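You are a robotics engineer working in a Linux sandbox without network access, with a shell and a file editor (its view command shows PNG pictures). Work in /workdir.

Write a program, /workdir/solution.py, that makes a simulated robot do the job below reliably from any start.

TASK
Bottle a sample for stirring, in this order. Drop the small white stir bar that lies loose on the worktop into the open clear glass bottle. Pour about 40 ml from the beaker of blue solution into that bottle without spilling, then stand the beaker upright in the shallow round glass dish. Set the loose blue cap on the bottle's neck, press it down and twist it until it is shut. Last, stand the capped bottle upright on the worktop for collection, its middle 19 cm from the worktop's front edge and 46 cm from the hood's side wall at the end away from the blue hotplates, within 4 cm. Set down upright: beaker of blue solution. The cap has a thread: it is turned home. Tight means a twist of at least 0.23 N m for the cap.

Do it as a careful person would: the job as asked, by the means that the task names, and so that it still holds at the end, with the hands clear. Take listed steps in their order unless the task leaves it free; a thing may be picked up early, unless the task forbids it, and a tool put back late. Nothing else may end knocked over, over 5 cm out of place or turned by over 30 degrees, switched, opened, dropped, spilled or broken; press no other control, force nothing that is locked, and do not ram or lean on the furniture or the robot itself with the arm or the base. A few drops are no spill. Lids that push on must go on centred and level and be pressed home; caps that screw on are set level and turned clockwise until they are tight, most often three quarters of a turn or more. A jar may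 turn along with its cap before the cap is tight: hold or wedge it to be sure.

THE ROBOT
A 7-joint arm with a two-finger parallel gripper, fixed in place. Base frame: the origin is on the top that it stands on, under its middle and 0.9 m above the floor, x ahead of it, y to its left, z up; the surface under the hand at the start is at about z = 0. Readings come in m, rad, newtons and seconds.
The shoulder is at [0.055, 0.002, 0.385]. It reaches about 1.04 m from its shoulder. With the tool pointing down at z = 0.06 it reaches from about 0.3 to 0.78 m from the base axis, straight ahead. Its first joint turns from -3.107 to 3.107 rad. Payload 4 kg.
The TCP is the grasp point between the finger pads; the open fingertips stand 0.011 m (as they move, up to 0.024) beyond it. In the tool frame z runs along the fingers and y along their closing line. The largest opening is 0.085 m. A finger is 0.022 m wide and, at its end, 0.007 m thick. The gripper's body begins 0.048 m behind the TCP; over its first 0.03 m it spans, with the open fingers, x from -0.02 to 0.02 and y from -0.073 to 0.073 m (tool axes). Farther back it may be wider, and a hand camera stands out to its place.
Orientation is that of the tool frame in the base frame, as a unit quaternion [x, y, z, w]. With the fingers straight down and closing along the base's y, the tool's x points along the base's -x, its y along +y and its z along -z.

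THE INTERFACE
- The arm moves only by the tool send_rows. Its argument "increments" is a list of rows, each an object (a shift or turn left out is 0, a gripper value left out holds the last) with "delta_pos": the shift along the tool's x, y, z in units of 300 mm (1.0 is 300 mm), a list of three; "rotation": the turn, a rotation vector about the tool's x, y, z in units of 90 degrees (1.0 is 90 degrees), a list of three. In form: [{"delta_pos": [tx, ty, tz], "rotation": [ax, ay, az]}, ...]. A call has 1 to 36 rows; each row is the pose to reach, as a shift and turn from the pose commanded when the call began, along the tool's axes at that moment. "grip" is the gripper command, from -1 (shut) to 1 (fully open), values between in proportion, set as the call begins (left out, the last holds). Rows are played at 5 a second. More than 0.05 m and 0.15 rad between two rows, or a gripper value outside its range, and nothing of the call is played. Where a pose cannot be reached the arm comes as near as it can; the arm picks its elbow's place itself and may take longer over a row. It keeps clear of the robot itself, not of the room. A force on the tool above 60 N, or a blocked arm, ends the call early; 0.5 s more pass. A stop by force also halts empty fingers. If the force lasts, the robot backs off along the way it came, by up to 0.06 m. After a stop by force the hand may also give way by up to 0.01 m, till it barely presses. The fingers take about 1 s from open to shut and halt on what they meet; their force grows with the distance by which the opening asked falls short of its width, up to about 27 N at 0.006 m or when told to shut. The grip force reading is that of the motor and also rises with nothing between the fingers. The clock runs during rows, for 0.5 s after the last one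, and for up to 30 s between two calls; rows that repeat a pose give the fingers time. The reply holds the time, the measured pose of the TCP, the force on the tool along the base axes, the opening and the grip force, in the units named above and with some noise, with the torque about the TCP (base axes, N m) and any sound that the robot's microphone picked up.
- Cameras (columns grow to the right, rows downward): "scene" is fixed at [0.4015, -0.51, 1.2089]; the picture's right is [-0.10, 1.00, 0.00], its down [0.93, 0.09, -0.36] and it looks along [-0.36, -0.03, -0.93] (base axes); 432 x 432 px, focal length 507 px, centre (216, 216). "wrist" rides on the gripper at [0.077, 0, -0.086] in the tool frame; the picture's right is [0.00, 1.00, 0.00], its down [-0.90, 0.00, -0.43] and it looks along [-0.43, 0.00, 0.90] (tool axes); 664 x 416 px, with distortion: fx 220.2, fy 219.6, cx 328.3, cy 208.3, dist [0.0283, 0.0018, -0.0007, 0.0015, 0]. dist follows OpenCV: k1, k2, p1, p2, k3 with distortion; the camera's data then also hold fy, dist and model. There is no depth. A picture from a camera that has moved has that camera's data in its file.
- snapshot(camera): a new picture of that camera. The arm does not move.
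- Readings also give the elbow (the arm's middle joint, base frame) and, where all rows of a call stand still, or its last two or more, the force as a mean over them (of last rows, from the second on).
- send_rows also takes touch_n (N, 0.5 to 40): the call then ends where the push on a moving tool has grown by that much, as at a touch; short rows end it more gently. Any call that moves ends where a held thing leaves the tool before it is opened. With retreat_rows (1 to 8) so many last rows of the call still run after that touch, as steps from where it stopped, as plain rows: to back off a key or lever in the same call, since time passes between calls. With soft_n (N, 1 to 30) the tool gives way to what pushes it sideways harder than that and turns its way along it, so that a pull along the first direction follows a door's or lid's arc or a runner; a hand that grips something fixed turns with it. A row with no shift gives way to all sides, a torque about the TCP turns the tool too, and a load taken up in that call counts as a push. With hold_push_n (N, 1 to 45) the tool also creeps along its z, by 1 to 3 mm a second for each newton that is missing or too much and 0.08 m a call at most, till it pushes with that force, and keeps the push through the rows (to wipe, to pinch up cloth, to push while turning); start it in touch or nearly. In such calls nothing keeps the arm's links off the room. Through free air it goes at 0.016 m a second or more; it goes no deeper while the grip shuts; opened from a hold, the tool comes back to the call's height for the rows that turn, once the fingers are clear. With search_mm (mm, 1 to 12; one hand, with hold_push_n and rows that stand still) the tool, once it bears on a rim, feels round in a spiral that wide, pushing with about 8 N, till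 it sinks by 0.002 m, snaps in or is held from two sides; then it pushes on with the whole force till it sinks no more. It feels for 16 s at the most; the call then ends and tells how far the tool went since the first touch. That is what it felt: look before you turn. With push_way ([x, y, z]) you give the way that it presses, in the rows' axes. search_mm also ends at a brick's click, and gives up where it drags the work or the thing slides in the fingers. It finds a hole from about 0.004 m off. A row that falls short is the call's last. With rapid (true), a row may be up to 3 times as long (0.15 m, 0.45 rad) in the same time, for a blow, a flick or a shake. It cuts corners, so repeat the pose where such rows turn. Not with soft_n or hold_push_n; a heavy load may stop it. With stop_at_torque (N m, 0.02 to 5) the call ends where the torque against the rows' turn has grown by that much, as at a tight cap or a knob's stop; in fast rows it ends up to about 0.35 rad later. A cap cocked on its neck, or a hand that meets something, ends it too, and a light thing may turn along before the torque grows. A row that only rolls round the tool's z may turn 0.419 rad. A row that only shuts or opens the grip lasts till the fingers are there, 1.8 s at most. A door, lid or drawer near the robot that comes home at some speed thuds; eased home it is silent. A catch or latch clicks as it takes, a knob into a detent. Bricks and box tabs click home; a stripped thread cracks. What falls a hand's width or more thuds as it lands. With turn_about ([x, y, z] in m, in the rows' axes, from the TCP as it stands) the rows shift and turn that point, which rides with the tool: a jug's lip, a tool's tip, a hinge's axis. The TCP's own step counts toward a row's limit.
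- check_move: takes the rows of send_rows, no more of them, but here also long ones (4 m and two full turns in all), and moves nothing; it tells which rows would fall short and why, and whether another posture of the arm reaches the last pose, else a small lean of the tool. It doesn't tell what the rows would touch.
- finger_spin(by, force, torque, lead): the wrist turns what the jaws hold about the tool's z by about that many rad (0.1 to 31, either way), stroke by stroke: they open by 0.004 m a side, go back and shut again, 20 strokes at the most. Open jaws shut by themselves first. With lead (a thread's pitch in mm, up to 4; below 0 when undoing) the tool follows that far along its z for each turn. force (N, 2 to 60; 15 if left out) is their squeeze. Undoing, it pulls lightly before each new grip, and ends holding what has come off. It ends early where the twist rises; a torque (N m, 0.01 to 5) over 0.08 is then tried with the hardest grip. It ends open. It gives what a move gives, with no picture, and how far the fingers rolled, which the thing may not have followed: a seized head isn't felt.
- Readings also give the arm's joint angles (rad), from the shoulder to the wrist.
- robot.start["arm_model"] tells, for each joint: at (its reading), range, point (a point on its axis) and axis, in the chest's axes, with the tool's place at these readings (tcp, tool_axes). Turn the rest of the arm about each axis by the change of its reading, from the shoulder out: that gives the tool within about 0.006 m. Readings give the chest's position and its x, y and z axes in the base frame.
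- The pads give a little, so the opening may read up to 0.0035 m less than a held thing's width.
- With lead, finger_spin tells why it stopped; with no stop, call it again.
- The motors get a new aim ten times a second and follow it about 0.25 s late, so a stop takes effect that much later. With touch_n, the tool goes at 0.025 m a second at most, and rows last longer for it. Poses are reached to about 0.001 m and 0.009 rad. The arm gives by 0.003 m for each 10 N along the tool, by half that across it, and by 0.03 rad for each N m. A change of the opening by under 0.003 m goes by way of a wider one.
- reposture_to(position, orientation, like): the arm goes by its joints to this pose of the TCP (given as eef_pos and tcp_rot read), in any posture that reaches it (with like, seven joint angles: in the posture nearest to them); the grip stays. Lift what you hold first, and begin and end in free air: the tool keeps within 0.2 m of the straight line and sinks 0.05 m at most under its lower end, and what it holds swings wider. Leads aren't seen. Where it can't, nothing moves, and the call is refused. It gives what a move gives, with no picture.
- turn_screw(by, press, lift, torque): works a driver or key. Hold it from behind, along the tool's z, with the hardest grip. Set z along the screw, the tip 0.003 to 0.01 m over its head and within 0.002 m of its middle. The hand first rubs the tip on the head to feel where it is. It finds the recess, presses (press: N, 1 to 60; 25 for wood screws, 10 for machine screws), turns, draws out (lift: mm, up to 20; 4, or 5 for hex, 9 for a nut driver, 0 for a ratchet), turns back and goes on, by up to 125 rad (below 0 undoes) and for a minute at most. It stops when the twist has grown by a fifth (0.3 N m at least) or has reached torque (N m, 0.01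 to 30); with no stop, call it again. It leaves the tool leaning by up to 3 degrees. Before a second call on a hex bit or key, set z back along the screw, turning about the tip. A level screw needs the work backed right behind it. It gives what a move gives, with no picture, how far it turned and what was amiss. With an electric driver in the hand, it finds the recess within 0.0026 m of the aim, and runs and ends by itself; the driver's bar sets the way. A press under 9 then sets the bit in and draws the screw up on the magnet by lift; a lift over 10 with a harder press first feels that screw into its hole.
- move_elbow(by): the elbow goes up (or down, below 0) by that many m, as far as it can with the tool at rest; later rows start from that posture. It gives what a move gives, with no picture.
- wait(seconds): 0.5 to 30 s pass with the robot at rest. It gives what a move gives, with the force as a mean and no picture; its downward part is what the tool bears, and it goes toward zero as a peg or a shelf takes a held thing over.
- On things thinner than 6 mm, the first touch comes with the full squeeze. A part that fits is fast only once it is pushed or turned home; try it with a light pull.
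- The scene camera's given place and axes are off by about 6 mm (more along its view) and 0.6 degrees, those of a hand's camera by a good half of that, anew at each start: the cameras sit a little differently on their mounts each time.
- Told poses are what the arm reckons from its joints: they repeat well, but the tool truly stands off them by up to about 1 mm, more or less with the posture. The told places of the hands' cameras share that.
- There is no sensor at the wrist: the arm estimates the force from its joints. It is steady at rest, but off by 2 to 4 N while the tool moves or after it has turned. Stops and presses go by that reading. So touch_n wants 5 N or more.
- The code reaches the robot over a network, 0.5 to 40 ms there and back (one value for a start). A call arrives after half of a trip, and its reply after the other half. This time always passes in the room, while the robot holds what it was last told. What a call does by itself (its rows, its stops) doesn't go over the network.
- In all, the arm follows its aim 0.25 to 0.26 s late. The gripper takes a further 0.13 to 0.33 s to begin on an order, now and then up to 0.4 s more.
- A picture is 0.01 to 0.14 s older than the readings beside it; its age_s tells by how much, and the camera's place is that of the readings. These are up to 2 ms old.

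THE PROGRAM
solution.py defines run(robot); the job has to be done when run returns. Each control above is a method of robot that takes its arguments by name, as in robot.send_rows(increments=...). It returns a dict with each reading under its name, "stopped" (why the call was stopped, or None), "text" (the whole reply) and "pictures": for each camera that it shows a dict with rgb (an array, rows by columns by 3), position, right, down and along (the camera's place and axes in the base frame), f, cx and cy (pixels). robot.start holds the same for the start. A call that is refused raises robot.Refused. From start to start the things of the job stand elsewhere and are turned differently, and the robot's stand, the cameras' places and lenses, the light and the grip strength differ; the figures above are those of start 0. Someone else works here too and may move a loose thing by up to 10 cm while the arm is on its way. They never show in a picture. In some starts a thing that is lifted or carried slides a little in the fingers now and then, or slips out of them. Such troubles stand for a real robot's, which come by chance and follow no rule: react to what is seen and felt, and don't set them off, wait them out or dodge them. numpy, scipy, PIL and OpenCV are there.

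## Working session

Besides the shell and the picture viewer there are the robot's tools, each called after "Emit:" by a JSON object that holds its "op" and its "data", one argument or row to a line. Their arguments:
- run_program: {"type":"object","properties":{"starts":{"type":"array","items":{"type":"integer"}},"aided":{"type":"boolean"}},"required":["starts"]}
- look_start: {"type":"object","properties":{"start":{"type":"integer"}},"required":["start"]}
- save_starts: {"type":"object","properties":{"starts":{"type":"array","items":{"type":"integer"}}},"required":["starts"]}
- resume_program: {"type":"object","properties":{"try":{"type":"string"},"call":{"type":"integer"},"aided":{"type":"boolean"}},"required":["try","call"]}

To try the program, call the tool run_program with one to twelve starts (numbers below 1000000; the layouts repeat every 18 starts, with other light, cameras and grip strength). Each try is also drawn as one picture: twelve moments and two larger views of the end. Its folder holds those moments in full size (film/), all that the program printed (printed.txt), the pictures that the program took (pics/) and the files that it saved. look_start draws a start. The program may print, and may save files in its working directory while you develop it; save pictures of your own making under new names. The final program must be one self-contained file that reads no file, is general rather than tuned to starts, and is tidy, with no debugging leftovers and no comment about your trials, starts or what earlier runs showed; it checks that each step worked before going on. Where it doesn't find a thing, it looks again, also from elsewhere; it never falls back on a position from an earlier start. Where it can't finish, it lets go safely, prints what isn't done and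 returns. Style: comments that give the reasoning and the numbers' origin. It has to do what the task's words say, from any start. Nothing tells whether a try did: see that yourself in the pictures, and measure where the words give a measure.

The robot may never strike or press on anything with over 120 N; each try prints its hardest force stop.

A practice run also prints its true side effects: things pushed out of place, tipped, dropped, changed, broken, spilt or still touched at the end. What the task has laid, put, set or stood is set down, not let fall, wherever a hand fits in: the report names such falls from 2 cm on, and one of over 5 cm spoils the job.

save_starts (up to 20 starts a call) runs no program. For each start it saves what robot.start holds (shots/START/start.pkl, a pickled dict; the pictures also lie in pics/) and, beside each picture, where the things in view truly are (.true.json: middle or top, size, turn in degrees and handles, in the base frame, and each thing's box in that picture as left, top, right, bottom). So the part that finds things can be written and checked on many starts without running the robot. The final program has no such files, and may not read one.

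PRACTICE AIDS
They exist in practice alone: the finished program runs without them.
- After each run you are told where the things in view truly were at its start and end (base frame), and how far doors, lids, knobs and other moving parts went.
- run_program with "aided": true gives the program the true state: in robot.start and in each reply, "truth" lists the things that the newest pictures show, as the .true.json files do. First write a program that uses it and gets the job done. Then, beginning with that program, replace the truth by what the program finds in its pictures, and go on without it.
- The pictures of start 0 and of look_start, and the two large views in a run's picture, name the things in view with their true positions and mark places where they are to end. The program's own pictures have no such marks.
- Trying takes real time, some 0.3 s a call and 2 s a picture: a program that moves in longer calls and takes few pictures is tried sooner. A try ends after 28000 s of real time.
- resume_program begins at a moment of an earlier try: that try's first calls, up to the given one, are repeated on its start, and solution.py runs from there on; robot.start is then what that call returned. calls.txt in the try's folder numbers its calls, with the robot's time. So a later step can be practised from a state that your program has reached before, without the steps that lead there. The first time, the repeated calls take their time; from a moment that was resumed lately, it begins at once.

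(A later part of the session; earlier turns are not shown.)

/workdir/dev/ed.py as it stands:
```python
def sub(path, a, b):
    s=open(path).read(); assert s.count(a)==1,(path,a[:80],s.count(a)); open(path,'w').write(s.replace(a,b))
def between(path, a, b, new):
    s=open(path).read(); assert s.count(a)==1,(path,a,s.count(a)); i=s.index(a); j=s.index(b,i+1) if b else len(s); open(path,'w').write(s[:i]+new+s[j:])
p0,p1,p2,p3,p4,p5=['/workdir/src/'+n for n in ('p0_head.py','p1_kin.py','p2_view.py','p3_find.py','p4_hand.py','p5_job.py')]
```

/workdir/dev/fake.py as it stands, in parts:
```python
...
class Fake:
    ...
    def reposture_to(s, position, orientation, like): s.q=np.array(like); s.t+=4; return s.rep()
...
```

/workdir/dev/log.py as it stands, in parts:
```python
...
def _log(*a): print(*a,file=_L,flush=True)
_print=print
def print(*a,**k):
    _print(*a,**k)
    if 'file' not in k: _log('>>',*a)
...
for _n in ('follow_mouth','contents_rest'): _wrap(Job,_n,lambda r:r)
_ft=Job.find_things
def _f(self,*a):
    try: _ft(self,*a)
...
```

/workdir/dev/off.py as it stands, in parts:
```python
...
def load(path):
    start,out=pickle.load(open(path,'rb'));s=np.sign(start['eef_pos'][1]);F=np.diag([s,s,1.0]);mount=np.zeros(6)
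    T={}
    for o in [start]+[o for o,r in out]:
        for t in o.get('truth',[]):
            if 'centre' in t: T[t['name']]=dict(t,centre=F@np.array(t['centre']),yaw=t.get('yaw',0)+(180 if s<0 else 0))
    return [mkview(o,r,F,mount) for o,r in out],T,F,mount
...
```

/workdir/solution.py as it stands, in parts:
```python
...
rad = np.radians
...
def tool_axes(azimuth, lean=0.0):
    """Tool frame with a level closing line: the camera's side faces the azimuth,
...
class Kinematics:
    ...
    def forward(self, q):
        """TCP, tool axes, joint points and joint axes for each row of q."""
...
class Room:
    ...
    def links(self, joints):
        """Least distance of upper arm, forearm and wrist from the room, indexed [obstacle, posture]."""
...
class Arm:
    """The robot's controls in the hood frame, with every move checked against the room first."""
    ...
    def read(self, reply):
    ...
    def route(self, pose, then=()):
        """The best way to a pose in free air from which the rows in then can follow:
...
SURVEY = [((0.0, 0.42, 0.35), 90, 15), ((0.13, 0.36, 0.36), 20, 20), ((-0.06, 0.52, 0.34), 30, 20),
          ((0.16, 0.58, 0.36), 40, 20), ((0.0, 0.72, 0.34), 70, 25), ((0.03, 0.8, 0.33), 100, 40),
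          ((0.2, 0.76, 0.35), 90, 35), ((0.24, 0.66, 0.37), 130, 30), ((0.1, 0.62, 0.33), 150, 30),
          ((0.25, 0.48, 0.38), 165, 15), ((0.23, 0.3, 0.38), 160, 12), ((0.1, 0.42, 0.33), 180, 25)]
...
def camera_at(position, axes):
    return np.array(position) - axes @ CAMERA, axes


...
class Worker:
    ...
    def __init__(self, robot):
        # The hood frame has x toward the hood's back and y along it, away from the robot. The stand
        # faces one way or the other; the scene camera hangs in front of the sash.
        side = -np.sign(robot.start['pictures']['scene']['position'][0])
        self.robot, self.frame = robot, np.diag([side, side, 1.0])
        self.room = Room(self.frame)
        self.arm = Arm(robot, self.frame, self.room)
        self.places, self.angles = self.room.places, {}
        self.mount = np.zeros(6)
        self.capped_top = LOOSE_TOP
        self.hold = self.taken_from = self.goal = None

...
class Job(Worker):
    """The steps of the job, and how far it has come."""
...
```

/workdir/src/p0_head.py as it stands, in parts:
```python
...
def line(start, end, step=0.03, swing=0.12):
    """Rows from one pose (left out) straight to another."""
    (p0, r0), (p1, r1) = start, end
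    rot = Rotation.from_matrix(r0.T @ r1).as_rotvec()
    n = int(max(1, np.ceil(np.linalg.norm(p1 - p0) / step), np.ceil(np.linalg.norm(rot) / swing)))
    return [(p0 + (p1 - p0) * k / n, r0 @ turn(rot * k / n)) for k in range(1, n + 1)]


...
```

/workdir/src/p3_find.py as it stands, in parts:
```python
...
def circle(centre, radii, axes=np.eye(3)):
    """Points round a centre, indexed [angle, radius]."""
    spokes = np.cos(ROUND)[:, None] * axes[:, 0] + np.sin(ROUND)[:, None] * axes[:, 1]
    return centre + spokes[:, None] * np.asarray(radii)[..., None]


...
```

View /workdir/runs/048_start340/film.png

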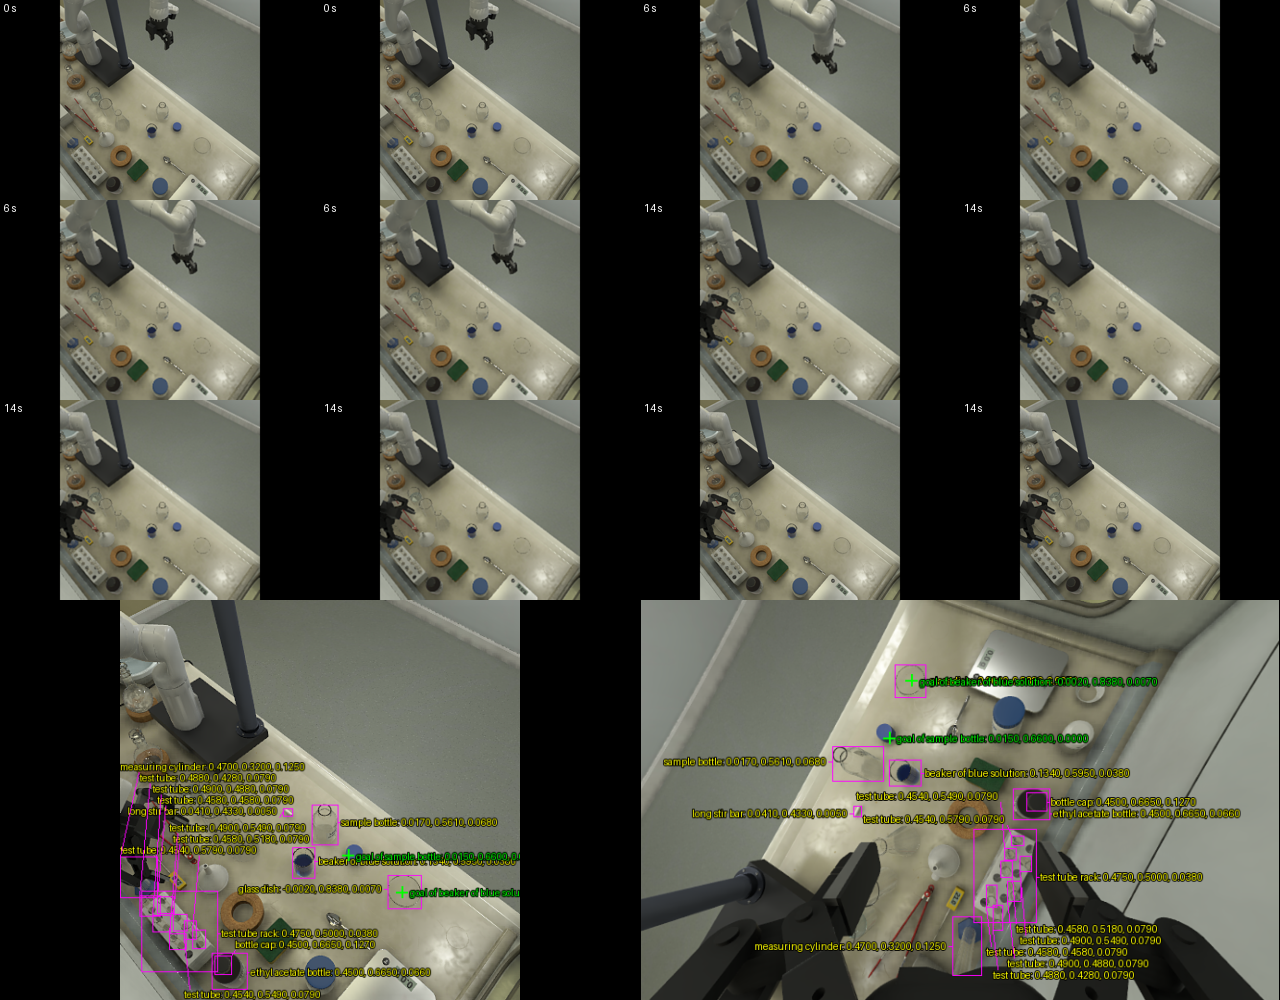

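```bash
cd /workdir && cat > dev/tside.py <<'E'
import pickle,os,json,glob,numpy as np
rows=[]
for n in sorted(map(int,os.listdir('shots'))):
    if not os.path.exists(f'shots/{n}/start.pkl'): continue
    s=pickle.load(open(f'shots/{n}/start.pkl','rb')); c=s['pictures']['scene']; p,a=np.array(c['position']),np.array(c['along'])
    hit=p-a*p[2]/a[2]
    T=[t for f in glob.glob(f'shots/{n}/pics/*.true.json') for t in (lambda j: j if isinstance(j,list) else j.get('things',[]))(json.load(open(f)))]
    ys=[t['centre'][1] for t in T if t['name'] in('sample bottle','glass dish','beaker of blue solution')]
    side=np.sign(np.mean(ys)) if ys else 0
    rows.append((n,side,*(side*p[:2]),p[2],*(side*hit[:2]),side*s['eef_pos'][1],*s['chest position'],*(np.array(s['arm_model']['point'])[1])))
R=np.array(rows); np.set_printoptions(precision=3,suppress=True,linewidth=170)
print(len(R),'no truth',R[R[:,1]==0,0]); R=R[R[:,1]!=0]
print('n side cam xyz hit xy eef y chest shoulder'); print(R.min(0)); print(R.max(0))
print('camera inside:',R[R[:,2]>-0.1][:,:8])
E
python3 dev/tside.py
cat > /tmp/e.py <<'E'
exec(open('/workdir/dev/ed.py').read())
sub('/workdir/dev/log.py',"_ft=Job.find_things\n","""_rp=Arm.reposture
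def _rq(self,q):
    _log('REPOSTURE',np.round(q,3).tolist()); f=self.robot.reposture_to
    r=_rp(self,q)
    if not r: _log('REFUSED')
    elif np.abs(self.q-q).max()>0.1: _log('OTHER POSTURE',np.round(self.q-q,2).tolist())
    return r
Arm.reposture=_rq
_ft=Job.find_things
""")
E
python3 /tmp/e.py
cat > dev/exp_block.py <<'E'

def run(robot):
    job=Job(robot); arm=job.arm
    pose=camera_at(SURVEY[0][0],tool_axes(rad(SURVEY[0][1]),rad(SURVEY[0][2])))
    for k in range(6):
        m,stops=arm.route(pose); _print('route',round(m,3),np.round(stops,3).tolist())
        if not stops: break
        q=stops[0]; (position,),(axes,),_,_=arm.kin.forward(q[None]); way=np.r_[arm.q,q]
        try:
            r=robot.reposture_to(position=(job.frame.T@position).tolist(),orientation=Rotation.from_matrix(job.frame.T@axes).as_quat().tolist(),like=q.tolist())
            arm.read(r); arm.aim=arm.pose; _print(r['text'][-420:])
            if not r['stopped']: break
        except robot.Refused as e: _print('refused',e)
        arm.refused.append(way)
E
cat src/p*.py dev/log.py dev/exp_block.py > solution.py
```

```text
182 no truth []
n side cam xyz hit xy eef y chest shoulder
[ 0.    -1.    -1.192 -0.303  0.73  -0.073  0.364  0.125 -0.    -0.     0.385  0.055 -0.005  0.   ]
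[379.      1.      0.426   1.253   1.347   0.414   0.765   0.467   0.      0.      0.385   0.065   0.004   0.   ]
camera inside: [[340.      1.      0.426   0.936   1.069  -0.065   0.473   0.432]]
```

Emit:
{"op": "run_program", "data": {
  "starts": [230],
  "aided": true
}}

```text
start 230: the program ran to its end; ended at 8 s after 6 calls; force stops 0; side effects: none; picture: runs/050_start230/film.png
truly, at the start (base frame, m): long stir bar middle [0.13, 0.56, 0.005], turned -8.0 degrees; sample bottle middle [0.024, 0.49, 0.068], turned 95.0 degrees; beaker of blue solution middle [-0.042, 0.732, 0.038], turned 70.0 degrees; glass dish middle [0.034, 0.901, 0.007], turned -47.0 degrees; hood worktop front top [0.015, 0.41, 0.0], turned -90.0 degrees; conical flask middle [0.21, 0.38, 0.073], turned -90.0 degrees; lab beaker middle [0.21, 0.26, 0.048], turned -50.0 degrees; small funnel middle [0.33, 0.38, 0.048], turned -90.0 degrees
truly, at the end (base frame, m): long stir bar middle [0.13, 0.56, 0.005], turned -8.0 degrees; sample bottle middle [0.024, 0.49, 0.068], turned 95.0 degrees; beaker of blue solution middle [-0.042, 0.732, 0.038], turned 70.0 degrees; glass dish middle [0.034, 0.901, 0.007], turned -47.0 degrees; hood worktop front top [0.015, 0.41, 0.0], turned -90.0 degrees; conical flask middle [0.21, 0.38, 0.073], turned -90.0 degrees; lab beaker middle [0.21, 0.26, 0.048], turned -50.0 degrees; small funnel middle [0.33, 0.38, 0.048], turned -90.0 degrees; test tube middle [0.458, 0.408, 0.079], turned 107.0 degrees
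 measured one
route 0.029 [[1.026, 0.399, -0.951, 2.214, 0.808, 0.576, -0.992]]
, 0.003]
contact_force: [-0.4, 0.6, -1.0]
torque: [0.1, 0.0, 0.11]
finger_gap: 0.0851
finger_force: 0.2
joint angles: [1.379, 0.319, 0.058, 1.393, -0.012, 1.433, 1.766]
elbow: [0.0902, 0.1291, 0.7841]
chest position: [-0.0, 0.0001, 0.3847]
chest axes: [[1.0, 0.0, 0.0], [0.0, 1.0, 0.0], [0.0, 0.0, 1.0]]
stops so far: 2
stopped: the arm was blocked (arm near the robot's body); the commanded pose is now the measured one
route 0.029 [[0.838, 0.64, -1.349, 2.209, 1.113, 0.852, -1.301]]
 0.008]
contact_force: [-0.3, 0.6, -0.5]
torque: [-0.06, 0.07, -0.17]
finger_gap: 0.0851
finger_force: 0.0
joint angles: [1.389, 0.321, 0.061, 1.405, -0.002, 1.424, 1.726]
elbow: [0.089, 0.13, 0.7839]
chest position: [-0.0, 0.0001, 0.3847]
chest axes: [[1.0, 0.0, 0.0], [0.0, 1.0, 0.0], [0.0, 0.0, 1.0]]
stops so far: 3
stopped: the arm was blocked (arm near the robot's body); the commanded pose is now the measured one
route 0.028 [[0.821, 0.892, -1.595, 2.209, 1.265, 1.161, -1.462]]
 0.011]
contact_force: [-0.8, 0.7, -0.7]
torque: [-0.22, -0.06, -0.13]
finger_gap: 0.0851
finger_force: 0.0
joint angles: [1.393, 0.321, 0.061, 1.415, 0.005, 1.417, 1.707]
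elbow: [0.089, 0.13, 0.7839]
chest position: [-0.0, 0.0001, 0.3847]
chest axes: [[1.0, 0.0, 0.0], [0.0, 1.0, 0.0], [0.0, 0.0, 1.0]]
stops so far: 4
stopped: the arm was blocked (arm near the robot's body); the commanded pose is now the measured one
route 0.027 [[0.875, 1.142, -1.805, 2.21, 1.354, 1.488, -1.568]]
 0.013]
contact_force: [-0.1, 0.7, -0.8]
torque: [0.06, -0.02, -0.05]
finger_gap: 0.0851
finger_force: 0.1
joint angles: [1.398, 0.323, 0.061, 1.421, 0.01, 1.414, 1.695]
elbow: [0.0883, 0.131, 0.7841]
chest position: [-0.0, 0.0001, 0.3847]
chest axes: [[1.0, 0.0, 0.0], [0.0, 1.0, 0.0], [0.0, 0.0, 1.0]]
stops so far: 5
stopped: the arm was blocked (arm near the robot's body); the commanded pose is now the measured one
route 0.027 [[1.231, 1.326, -1.678, 0.969, 1.584, 1.586, -0.639], [1.297, 0.296, -0.578, 2.221, 0.523, 0.468, -0.709]]
 0.013]
contact_force: [-1.5, 2.2, -1.1]
torque: [-0.2, -0.28, -0.04]
finger_gap: 0.0851
finger_force: 0.0
joint angles: [1.396, 0.323, 0.059, 1.421, 0.01, 1.414, 1.695]
elbow: [0.0883, 0.131, 0.7841]
chest position: [-0.0, 0.0001, 0.3847]
chest axes: [[1.0, 0.0, 0.0], [0.0, 1.0, 0.0], [0.0, 0.0, 1.0]]
stops so far: 6
stopped: the arm was blocked (arm near the robot's body); the commanded pose is now the measured one
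```

```bash
cd /workdir && cat > /tmp/e.py <<'E'
exec(open('/workdir/dev/ed.py').read())
sub(p4,'''        # The hood frame has x toward the hood's back and y along it, away from the robot. The stand
        # faces one way or the other; the scene camera hangs in front of the sash.
        side = -np.sign(robot.start['pictures']['scene']['position'][0])
''','''        # The hood frame has x toward the hood's back and y along it, from the robot to the job. The stand
        # faces one way or the other; the job lies on the side where the scene camera's axis meets the worktop.
        position, along = (np.array(robot.start['pictures']['scene'][key]) for key in ('position', 'along'))
        side = np.sign(position[1] - along[1] * position[2] / along[2])
''')
E
python3 /tmp/e.py
cat > dev/exp_block.py <<'E'

def run(robot):
    job=Job(robot); arm=job.arm; q0=arm.q.copy()
    np.set_printoptions(precision=3,suppress=True)
    def to(q,tag):
        (position,),(axes,),_,_=arm.kin.forward(q[None])
        try:
            r=robot.reposture_to(position=(job.frame.T@position).tolist(),orientation=Rotation.from_matrix(job.frame.T@axes).as_quat().tolist(),like=q.tolist())
            arm.read(r); arm.aim=arm.pose; _print(tag,'off',arm.q-q,'d',job.room.links(arm.kin.forward(arm.q[None])[2])[1:3,0],(r['stopped'] or '')[:50])
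        except robot.Refused as e: _print(tag,'refused',str(e)[:200])
    for j,d in ((6,-0.5),(0,-0.3),(1,0.25),(2,-0.3),(3,0.3),(0,0.1),(0,0.2),(0,0.3)):
        q=q0.copy(); q[j]+=d; to(q,'q%d%+.2f'%(j+1,d)); to(q0,'  back')
    q=q0.copy(); q[0]-=0.3; to(q,'away')
    pose=camera_at(SURVEY[0][0],tool_axes(rad(SURVEY[0][1]),rad(SURVEY[0][2])))
    m,stops=arm.route(pose); _print('route',round(m,3),np.round(stops,3).tolist())
    for q in stops: to(q,'goal')
E
cat src/p*.py dev/log.py dev/exp_block.py > solution.py
```

```text
(no output)
```

Emit:
{"op": "run_program", "data": {
  "starts": [230],
  "aided": true
}}

```text
start 230: the program ran to its end; ended at 22 s after 18 calls; force stops 0; side effects: none; picture: runs/051_start230/film.png
truly, at the start (base frame, m): long stir bar middle [0.13, 0.56, 0.005], turned -8.0 degrees; sample bottle middle [0.024, 0.49, 0.068], turned 95.0 degrees; beaker of blue solution middle [-0.042, 0.732, 0.038], turned 70.0 degrees; glass dish middle [0.034, 0.901, 0.007], turned -47.0 degrees; hood worktop front top [0.015, 0.41, 0.0], turned -90.0 degrees; conical flask middle [0.21, 0.38, 0.073], turned -90.0 degrees; lab beaker middle [0.21, 0.26, 0.048], turned -50.0 degrees; small funnel middle [0.33, 0.38, 0.048], turned -90.0 degrees
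truly, at the end (base frame, m): long stir bar middle [0.13, 0.56, 0.005], turned -8.0 degrees; sample bottle middle [0.024, 0.49, 0.068], turned 95.0 degrees; beaker of blue solution middle [-0.042, 0.732, 0.038], turned 70.0 degrees; glass dish middle [0.034, 0.901, 0.007], turned -47.0 degrees; hood worktop front top [0.015, 0.41, 0.0], turned -90.0 degrees; conical flask middle [0.21, 0.38, 0.073], turned -90.0 degrees; lab beaker middle [0.21, 0.26, 0.048], turned -50.0 degrees; cap middle [0.01, 0.62, 0.013], turned -90.0 degrees; beaker of water middle [0.21, 0.15, 0.048], turned -90.0 degrees; small funnel middle [0.33, 0.38, 0.048], turned -90.0 degrees; cork ring middle [0.335, 0.52, 0.015], turned -90.0 degrees; water valve middle [-0.193, 0.37, -0.148], turned to 0.0 degrees (shut 0.0, open 180.0)
truly, parts that move: water valve turns from 0 (shut) to 180 (open) degrees: 0 at the start, 0 to 0 on the way, 0 at the end
q7-0.50 refused it found no way there; nothing moved
  back off [0. 0. 0. 0. 0. 0. 0.] d [0.066 0.029] 
q1-0.30 off [ 0.024  0.     0.039  0.    -0.014  0.002  0.014] d [0.102 0.061] 
  back off [-0.032  0.004 -0.045 -0.004  0.016  0.002 -0.012] d [0.07  0.033] 
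q2+0.25 off [-0.023  0.001 -0.038  0.     0.016  0.    -0.016] d [0.083 0.073] 
  back off [-0.053  0.002 -0.073  0.     0.021  0.    -0.019] d [0.073 0.035] 
q3-0.30 refused it found no way there; nothing moved
  back off [-0.051 -0.002 -0.073  0.003  0.025 -0.005 -0.023] d [0.073 0.034] 
q4+0.30 off [-0.044  0.    -0.056  0.002  0.013 -0.004 -0.016] d [0.072 0.034] 
  back off [-0.028  0.002 -0.04   0.     0.013  0.    -0.009] d [0.07  0.032] 
q1+0.10 refused it found no way there; nothing moved
  back off [-0.026  0.002 -0.04   0.     0.014 -0.002 -0.011] d [0.069 0.032] 
q1+0.20 refused it found no way there; nothing moved
  back off [-0.028  0.    -0.04   0.     0.014 -0.002 -0.011] d [0.07  0.032] 
q1+0.30 refused it found no way there; nothing moved
  back off [-0.028  0.    -0.04   0.     0.014 -0.002 -0.011] d [0.07  0.032] 
away off [ 0.036  0.     0.052  0.001 -0.017  0.     0.016] d [0.1   0.059] 
route 0.03 [[1.297, 0.296, -0.578, 2.221, 0.523, 0.468, -0.709]]
goal off [ 0.007  0.001  0.007 -0.004 -0.003  0.007 -0.001] d [0.035 0.034]
```

```bash
cd /workdir && cat $(ls -d runs/*_start230 | tail -1)/printed.txt; cat dev/exp_post.py dev/exp_top.py
```

```text
q7-0.50 refused it found no way there; nothing moved
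  back off [0. 0. 0. 0. 0. 0. 0.] d [0.066 0.029] 
q1-0.30 off [ 0.024  0.     0.039  0.    -0.014  0.002  0.014] d [0.102 0.061] 
  back off [-0.032  0.004 -0.045 -0.004  0.016  0.002 -0.012] d [0.07  0.033] 
q2+0.25 off [-0.023  0.001 -0.038  0.     0.016  0.    -0.016] d [0.083 0.073] 
  back off [-0.053  0.002 -0.073  0.     0.021  0.    -0.019] d [0.073 0.035] 
q3-0.30 refused it found no way there; nothing moved
  back off [-0.051 -0.002 -0.073  0.003  0.025 -0.005 -0.023] d [0.073 0.034] 
q4+0.30 off [-0.044  0.    -0.056  0.002  0.013 -0.004 -0.016] d [0.072 0.034] 
  back off [-0.028  0.002 -0.04   0.     0.013  0.    -0.009] d [0.07  0.032] 
q1+0.10 refused it found no way there; nothing moved
  back off [-0.026  0.002 -0.04   0.     0.014 -0.002 -0.011] d [0.069 0.032] 
q1+0.20 refused it found no way there; nothing moved
  back off [-0.028  0.    -0.04   0.     0.014 -0.002 -0.011] d [0.07  0.032] 
q1+0.30 refused it found no way there; nothing moved
  back off [-0.028  0.    -0.04   0.     0.014 -0.002 -0.011] d [0.07  0.032] 
away off [ 0.036  0.     0.052  0.001 -0.017  0.     0.016] d [0.1   0.059] 
route 0.03 [[1.297, 0.296, -0.578, 2.221, 0.523, 0.468, -0.709]]
goal off [ 0.007  0.001  0.007 -0.004 -0.003  0.007 -0.001] d [0.035 0.034] 

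def run(robot):
    j=Job(robot); a=j.arm
    for p,az,l in (((0.12,0.42,0.62),200,110),((0.1,0.45,0.62),205,120),((0.2,0.3,0.66),180,125),((0.05,0.5,0.55),215,115),((0.18,0.42,0.55),195,125)):
        ok=a.travel((np.array(p),tool_axes(rad(az),rad(l))))
        print(p,az,l,ok,np.round(a.q,2),a.reply['stopped'],[x for x in a.reply['text'].split('\n') if 'leant' in x])
        if ok: j.look()
def run(robot):
    a, room, F = resume(robot, 7)
    def show(tag):
        o = robot.snapshot(camera='wrist'); T={t['name']:t for t in o['truth']}
        c,b=T.get('cap'),T.get('sample bottle'); R=a.pose[1]
        print(tag, np.round(1000*a.pose[0],1),'az %.0f'%np.degrees(azimuth_of(R[:,0])),'F',np.round(a.force,0),'Tz',a.reply['torque'][2],a.gap,
              np.round(1000*F@b['centre'])[:2],b['yaw'],b['tilt'],'rel',360+(352-(c['yaw']-b['yaw'])+180)%360-180, (a.reply['stopped'] or '')[:30])
        return c
    c=show('begin'); place=F@c['centre']
    axes=tool_axes(rad(100))
    a.go(at(place,0.19)); a.go(at(place,0.19),axes,swing=0.14); a.grip(0.026)
    a.go(at(place,0.172))
    a.go(at(place,0.16),step=0.002,touch_n=8); show('touch')
    for push in (15,30,42):
        a.play([a.aim]*8,hold_push_n=push); show('push')
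        a.play([shifted(a.aim,0.0008*at(a.force,0))]*3,hold_push_n=push); show('ease')
    def roll(deg,swing,**o):
        p,r=a.aim
        return a.play(line(a.aim,(p,r@turn(UP*rad(deg))),0.03,swing),hold_push_n=42,**o)
    roll(40,0.1); show('pre')
    for t in (0.1,0.15,0.2,0.25,0.3,0.35,0.4):
        roll(50,0.0245,stop_at_torque=t); show('t %.2f'%t)
        roll(-50,0.1); roll(10,0.05); show('   back')
```

```bash
cd /workdir && cat > dev/tstand.py <<'E'
import pickle,sys,numpy as np,cv2
ims=[]
for n in map(int,sys.argv[1:]):
    s=pickle.load(open(f'shots/{n}/start.pkl','rb')); c=s['pictures']['scene']; im=cv2.resize(c['rgb'][...,::-1].copy(),None,fx=1,fy=1)
    R=np.array([c['right'],c['down'],c['along']])
    def P(p):
        x=R@(np.array(p)-c['position']); return (int(c['f']*x[0]/max(x[2],.01)+c['cx']),int(c['f']*x[1]/max(x[2],.01)+c['cy']))
    def box(lo,hi,col):
        import itertools
        V=list(itertools.product(*zip(lo,hi)))
        for a in V:
            for b in V:
                if sum(x!=y for x,y in zip(a,b))==1: cv2.line(im,P(a),P(b),col,1)
    box((-0.095,-0.135,0),(0.122,0.217,0.105),(0,255,0)); box((-0.1,0.125,0.825),(0.005,0.21,0.925),(0,255,255))
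    for z in np.arange(0.1,0.85,0.03): cv2.circle(im,P((-0.065,0.17,z)),2,(0,0,255),-1)
    cv2.putText(im,f"{n} sh {np.round(s['arm_model']['point'][1],3)}",(3,14),0,0.45,(0,0,255),1); ims.append(cv2.resize(im,(432,432)))
while len(ims)%3: ims.append(ims[0]*0)
cv2.imwrite('view/a.png',np.vstack([np.hstack(ims[i:i+3]) for i in range(0,len(ims),3)]))
E
python3 dev/tstand.py 225 230 215 340 9 14; python3 - <<'E'
import pickle,os,numpy as np
np.set_printoptions(precision=3,suppress=True,linewidth=170)
for n in sorted(map(int,os.listdir('/workdir/shots'))):
    f=f'/workdir/shots/{n}/start.pkl'
    if os.path.exists(f):
        s=pickle.load(open(f,'rb'))
        if n%18 in (9,14) or abs(s['joint angles'][0]-1.372)<0.02: print(n,n%18,np.array(s['eef_pos']),np.array(s['joint angles']),s['elbow'],np.array(s['arm_model']['point'][1]),np.array(s['pictures']['scene']['position']))
E
```

```text
9 9 [0.243 0.39  0.382] [ 1.066  0.319 -0.086  1.555  0.028  1.269  1.984] [0.1278, 0.1128, 0.785] [ 0.065 -0.003  0.   ] [-0.309  1.205  0.85 ]
14 14 [-0.153  0.344  0.436] [ 1.3    0.529 -1.356  1.477  0.517  1.545  0.503] [0.1251, 0.1969, 0.7509] [ 0.065 -0.002  0.   ] [-0.391  0.381  1.222]
27 9 [0.239 0.392 0.45 ] [ 1.285  0.284  0.202  1.384 -0.058  1.482  2.058] [0.0991, 0.1131, 0.7879] [ 0.065 -0.002  0.   ] [-0.552  0.593  1.094]
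32 14 [0.012 0.46  0.374] [ 1.614  0.394 -0.084  1.468  0.031  1.278  1.438] [0.0579, 0.161, 0.773] [0.065 0.    0.   ] [-0.311  0.952  1.087]
45 9 [0.189 0.374 0.399] [ 1.223  0.223 -0.012  1.627  0.003  1.292  1.908] [0.0971, 0.0859, 0.7949] [ 0.065 -0.002  0.   ] [-0.6    0.316  1.085]
50 14 [-0.072  0.45   0.369] [ 1.693  0.426 -0.241  1.45   0.101  1.276  1.201] [0.0441, 0.172, 0.769] [0.065 0.001 0.   ] [-0.786  1.056  1.198]
55 1 [0.119 0.444 0.415] [ 1.388  0.34  -0.07   1.417  0.023  1.386  1.684] [0.091, 0.136, 0.782] [ 0.065 -0.001  0.   ] [-0.288  0.5    1.249]
63 9 [-0.011  0.376  0.461] [ 1.724  0.168 -0.038  1.497  0.007  1.475  1.379] [0.0551, 0.07, 0.8001] [0.065 0.001 0.   ] [-0.665  0.375  1.052]
68 14 [-0.035  0.375  0.456] [ 1.672  0.185 -0.178  1.496  0.033  1.464  1.29 ] [0.0582, 0.0761, 0.7989] [0.065 0.001 0.   ] [-0.796  0.653  0.871]
81 9 [-0.183  0.329  0.399] [ 1.379  0.632 -1.429  1.56   0.628  1.496  0.312] [0.1172, 0.2368, 0.7281] [ 0.065 -0.001  0.   ] [-0.373  0.445  1.241]
86 14 [-0.055  0.372  0.453] [ 1.55   0.209 -0.403  1.492  0.082  1.457  1.187] [0.0681, 0.0849, 0.7971] [ 0.065 -0.     0.   ] [-0.403  0.479  1.209]
99 9 [0.209 0.313 0.47 ] [ 1.115  0.079 -0.009  1.571  0.     1.492  2.018] [0.0789, 0.0271, 0.804] [ 0.065 -0.002  0.   ] [-0.44   1.014  0.971]
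104 14 [-0.114  0.445  0.39 ] [ 1.688  0.454 -0.405  1.361  0.178  1.361  1.051] [0.045, 0.182, 0.764] [0.065 0.001 0.   ] [-0.304  0.691  1.21 ]
106 16 [0.131 0.404 0.458] [ 1.384  0.232 -0.014  1.424  0.003  1.485  1.745] [0.083, 0.094, 0.7938] [ 0.065 -0.001  0.   ] [-0.311  1.043  1.051]
117 9 [-0.14   0.438  0.347] [ 1.684  0.51  -0.503  1.443  0.25   1.251  0.932] [0.043, 0.2019, 0.754] [0.065 0.001 0.   ] [-1.085  1.     0.921]
118 10 [0.131 0.441 0.411] [ 1.354  0.337 -0.077  1.433  0.024  1.37   1.709] [0.0951, 0.1338, 0.7819] [ 0.065 -0.001  0.   ] [-0.708 -0.134  0.784]
225 9 [0.163 0.43  0.458] [ 1.372  0.309  0.054  1.321 -0.016  1.513  1.822] [0.0909, 0.1239, 0.786] [ 0.065 -0.001  0.   ] [-0.364  0.382  1.226]
230 14 [0.163 0.43  0.439] [ 1.372  0.314  0.054  1.374 -0.016  1.454  1.824] [0.0909, 0.127, 0.7851] [ 0.065 -0.001  0.   ] [-0.379  0.95   1.057]
302 14 [0.081 0.367 0.444] [ 1.484  0.136 -0.03   1.588  0.003  1.417  1.628] [0.0701, 0.057, 0.8021] [ 0.065 -0.001  0.   ] [-0.308  0.472  1.246]
310 4 [0.121 0.431 0.432] [ 1.388  0.304 -0.056  1.412  0.017  1.428  1.698] [0.0879, 0.122, 0.7871] [ 0.065 -0.001  0.   ] [-0.369  0.427  1.229]
315 9 [0.239 0.4   0.396] [ 1.094  0.326 -0.073  1.496  0.024  1.319  1.972] [0.1269, 0.1169, 0.7841] [ 0.065 -0.003  0.   ] [-0.287  0.234  1.236]
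333 9 [0.038 0.431 0.382] [ 1.595  0.318 -0.031  1.553  0.01   1.269  1.515] [0.0621, 0.132, 0.7849] [0.065 0.    0.   ] [-0.354  0.438  1.233]
338 14 [0.213 0.364 0.471] [ 1.161  0.195 -0.012  1.429  0.002  1.517  1.97 ] [0.097, 0.0721, 0.7979] [ 0.065 -0.002  0.   ] [-0.337  0.418  1.236]
351 9 [-0.014  0.376  0.444] [ 1.731  0.173 -0.038  1.545  0.007  1.422  1.372] [0.0541, 0.0721, 0.7989] [0.065 0.001 0.   ] [-0.628  0.049  1.003]
356 14 [0.077 0.438 0.388] [ 1.491  0.33  -0.054  1.517  0.017  1.295  1.595] [0.0759, 0.135, 0.7832] [ 0.065 -0.     0.   ] [-0.329  0.426  1.241]
362 2 [0.164 0.465 0.399] [ 1.389  0.41   0.063  1.36  -0.026  1.372  1.815] [0.096, 0.1649, 0.7701] [ 0.065 -0.001  0.   ] [-0.361  0.27   1.224]
369 9 [-0.106  0.448  0.376] [ 1.681  0.457 -0.38   1.4    0.171  1.316  1.073] [0.045, 0.1828, 0.763] [0.065 0.001 0.   ] [-0.274  0.563  1.247]
374 14 [0.115 0.445 0.421] [ 1.422  0.337 -0.033  1.401  0.01   1.403  1.686] [0.0859, 0.1359, 0.7821] [ 0.065 -0.001  0.   ] [-0.592  0.173  1.073]
```

View /workdir/view/a.png

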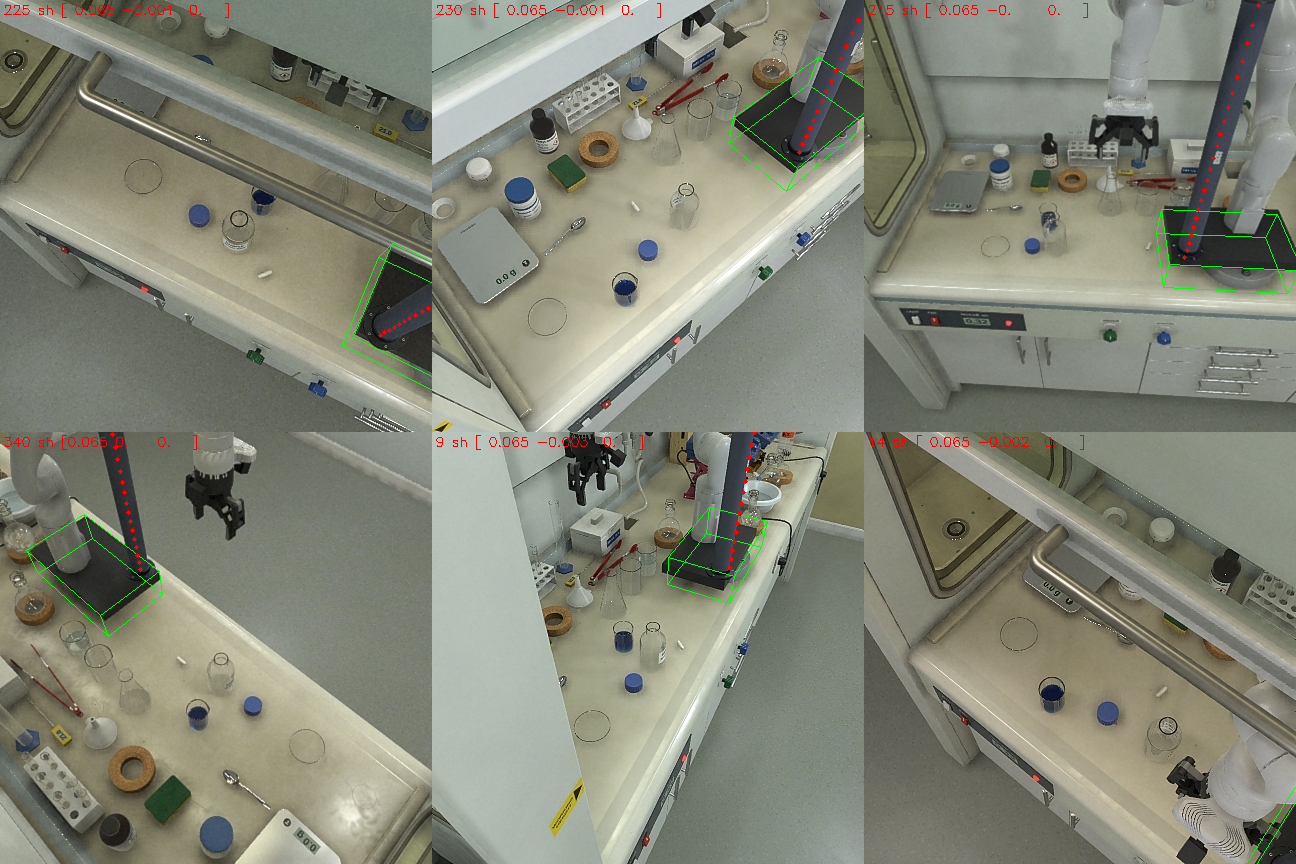

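```bash
cd /workdir && awk '/Next: drop/{c++} c==1' runs/048_start215/log.txt | sed 's/ q \[.*//' | cut -c1-200 | head -40; grep FOUND runs/048_start215/log.txt | cut -c1-200 | head -3; echo; grep -B8 -A3 "held thing left" runs/042_start45/log.txt | sed 's/ q \[.*//' | cut -c1-200 | head -14
```

```text
>> Next: drop the stir bar into the bottle.
CALL approach ['bar']
CALL plan []
END plan cost 0.0065 10.6s
  70.0 [0.0292, 0.2638, 0.2165] az135 l-24 gap 0.0851 ff 0.1 F [2.8, -0.7, -0.3] Tz -0.27
  71.8 [0.0293, 0.2638, 0.2164] az135 l-24 gap 0.0304 ff 0.1 F [2.9, -0.6, -0.9] Tz -0.22
CALL undisturbed ['bar']
LOOK 13
END undisturbed True 0.7s
  74.6 [0.028, 0.2647, 0.0897] az135 l-24 gap 0.0304 ff 0.1 F [2.0, 1.7, 0.1] Tz -0.37
LOOK 14
CALL sight ['bar']
END sight ([0.0337, 0.2596, 0.007], np.float32(0.99)) 0.1s
END approach  12.6s
CALL feel_down [10]
  78.1 [0.0276, 0.2651, 0.0298] az135 l-24 gap 0.0304 ff 0.1 F [0.3, -2.8, 0.3] Tz 0.14
END feel_down 0.0009460192198520109 0.0s
  79.4 [0.0275, 0.2653, 0.0303] az135 l-24 gap 0.0096 ff 35.1 F [0.1, -2.4, 1.3] Tz 0.16
  82.5 [0.0279, 0.2652, 0.2165] az135 l-24 gap 0.0 ff 25.6 F [-0.2, -2.5, -1.4] Tz 0.0 heard: thud stopped in row 11: the held thing left the tool; the commanded pose is now the measured one
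>> Trouble: the arm was stopped: stopped in row 11: the held thing left the tool; the commanded pose is now the measured one.
CALL empty_hand []
  83.4 [0.028, 0.2652, 0.2165] az135 l-24 gap 0.0 ff 25.2 F [-0.7, -2.1, -1.2] Tz 0.03
  85.3 [0.028, 0.2652, 0.2164] az135 l-24 gap 0.0851 ff 0.1 F [-0.7, -1.8, -1.9] Tz -0.01
END empty_hand  0.0s
  88.1 [-0.0224, 0.3881, 0.2475] az90 l15 gap 0.0851 ff 0.0 F [0.7, -0.9, -1.2] Tz -0.3
LOOK 15
  92.9 [0.0676, 0.3654, 0.253] az20 l20 gap 0.0851 ff 0.1 F [2.5, 0.5, -0.5] Tz -0.45
  93.8 [0.0675, 0.3653, 0.2529] az20 l20 gap 0.0851 ff 0.2 F [2.2, 0.7, -0.1] Tz -0.47
LOOK 16
  96.3 [-0.1195, 0.5189, 0.2324] az30 l20 gap 0.0851 ff 0.0 F [3.4, 0.5, -0.1] Tz -0.31
  97.3 [-0.119, 0.5191, 0.2337] az30 l20 gap 0.0851 ff 0.1 F [2.2, -1.2, -0.1] Tz -0.17
LOOK 17
  99.7 [0.1054, 0.573, 0.2529] az40 l20 gap 0.0851 ff 0.0 F [1.2, 1.0, 0.9] Tz -0.41
LOOK 18
  102.0 [-0.0338, 0.7093, 0.2293] az70 l25 gap 0.0851 ff 0.2 F [2.3, 0.1, -0.4] Tz -0.17
LOOK 19
  103.8 [0.0079, 0.8168, 0.2131] az100 l40 gap 0.0851 ff 0.0 F [2.7, 0.0, 0.5] Tz 0.09
LOOK 20
  106.0 [0.1769, 0.7673, 0.2341] az90 l35 gap 0.0851 ff 0.1 F [1.3, -1.7, -0.5] Tz 0.06
LOOK 21
FOUND {'beaker': [0.1158, 0.5798], 'dish': [0.0033, 0.7348], 'bottle': [0.0179, 0.5486], 'cap': [0.0094, 0.6203], 'bar': [0.0347, 0.2581]} {'beaker': 96, 'bar': -21} mount [-0.1, -1.3, 2.6, -1.7, 6.5,
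FOUND {'beaker': [0.1157, 0.5799], 'dish': [0.0033, 0.7351], 'bottle': [0.018, 0.5487], 'cap': [0.0097, 0.6205], 'bar': [0.075, 0.2223]} {'beaker': 96, 'bar': -55} mount [0.0, -0.9, 3.0, -0.1, 6.6, -4
FOUND {'beaker': [0.1157, 0.5799], 'dish': [0.0033, 0.7354], 'bottle': [0.0178, 0.5488], 'cap': [0.0093, 0.6206], 'bar': [0.0751, 0.2218]} {'beaker': 96, 'bar': -56} mount [-0.0, -0.8, 1.5, -0.5, 6.1,

LOOK 23 beaker[2, 1] dish[1, 1] bottle[0, 0] cap[0, 1]
CALL sight ['beaker']
END sight ([0.1032, 0.5067, 0.077], np.float64(0.91)) 0.1s
END approach  3.2s
CALL feel_down [10]
  142.7 [0.1046, 0.5066, 0.0452] az157 l45 gap 0.0851 ff 0.0 F [0.6, 0.3, 1.7] Tz -0.03
END feel_down 0.0001999999999999988 0.0s
  144.9 [0.1045, 0.5065, 0.0453] az157 l45 gap 0.0535 ff 36.3 F [0.3, 0.2, 2.2] Tz -0.07
  146.9 [0.1039, 0.5073, 0.1619] az157 l44 gap 0.0 ff 19.8 F [0.9, 1.9, 4.1] Tz -0.03 stopped in row 8: the held thing left the tool; the commanded pose is now the measured one
>> Trouble: the arm was stopped: stopped in row 8: the held thing left the tool; the commanded pose is now the measured one.
CALL empty_hand []
  148.2 [0.1038, 0.5063, 0.2132] az157 l44 gap 0.0 ff 24.2 F [0.0, 2.2, 2.1] Tz 0.16
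  150.3 [0.1038, 0.5063, 0.213] az157 l44 gap 0.0851 ff 0.2 F [0.2, 1.7, 1.8] Tz 0.1
--
```

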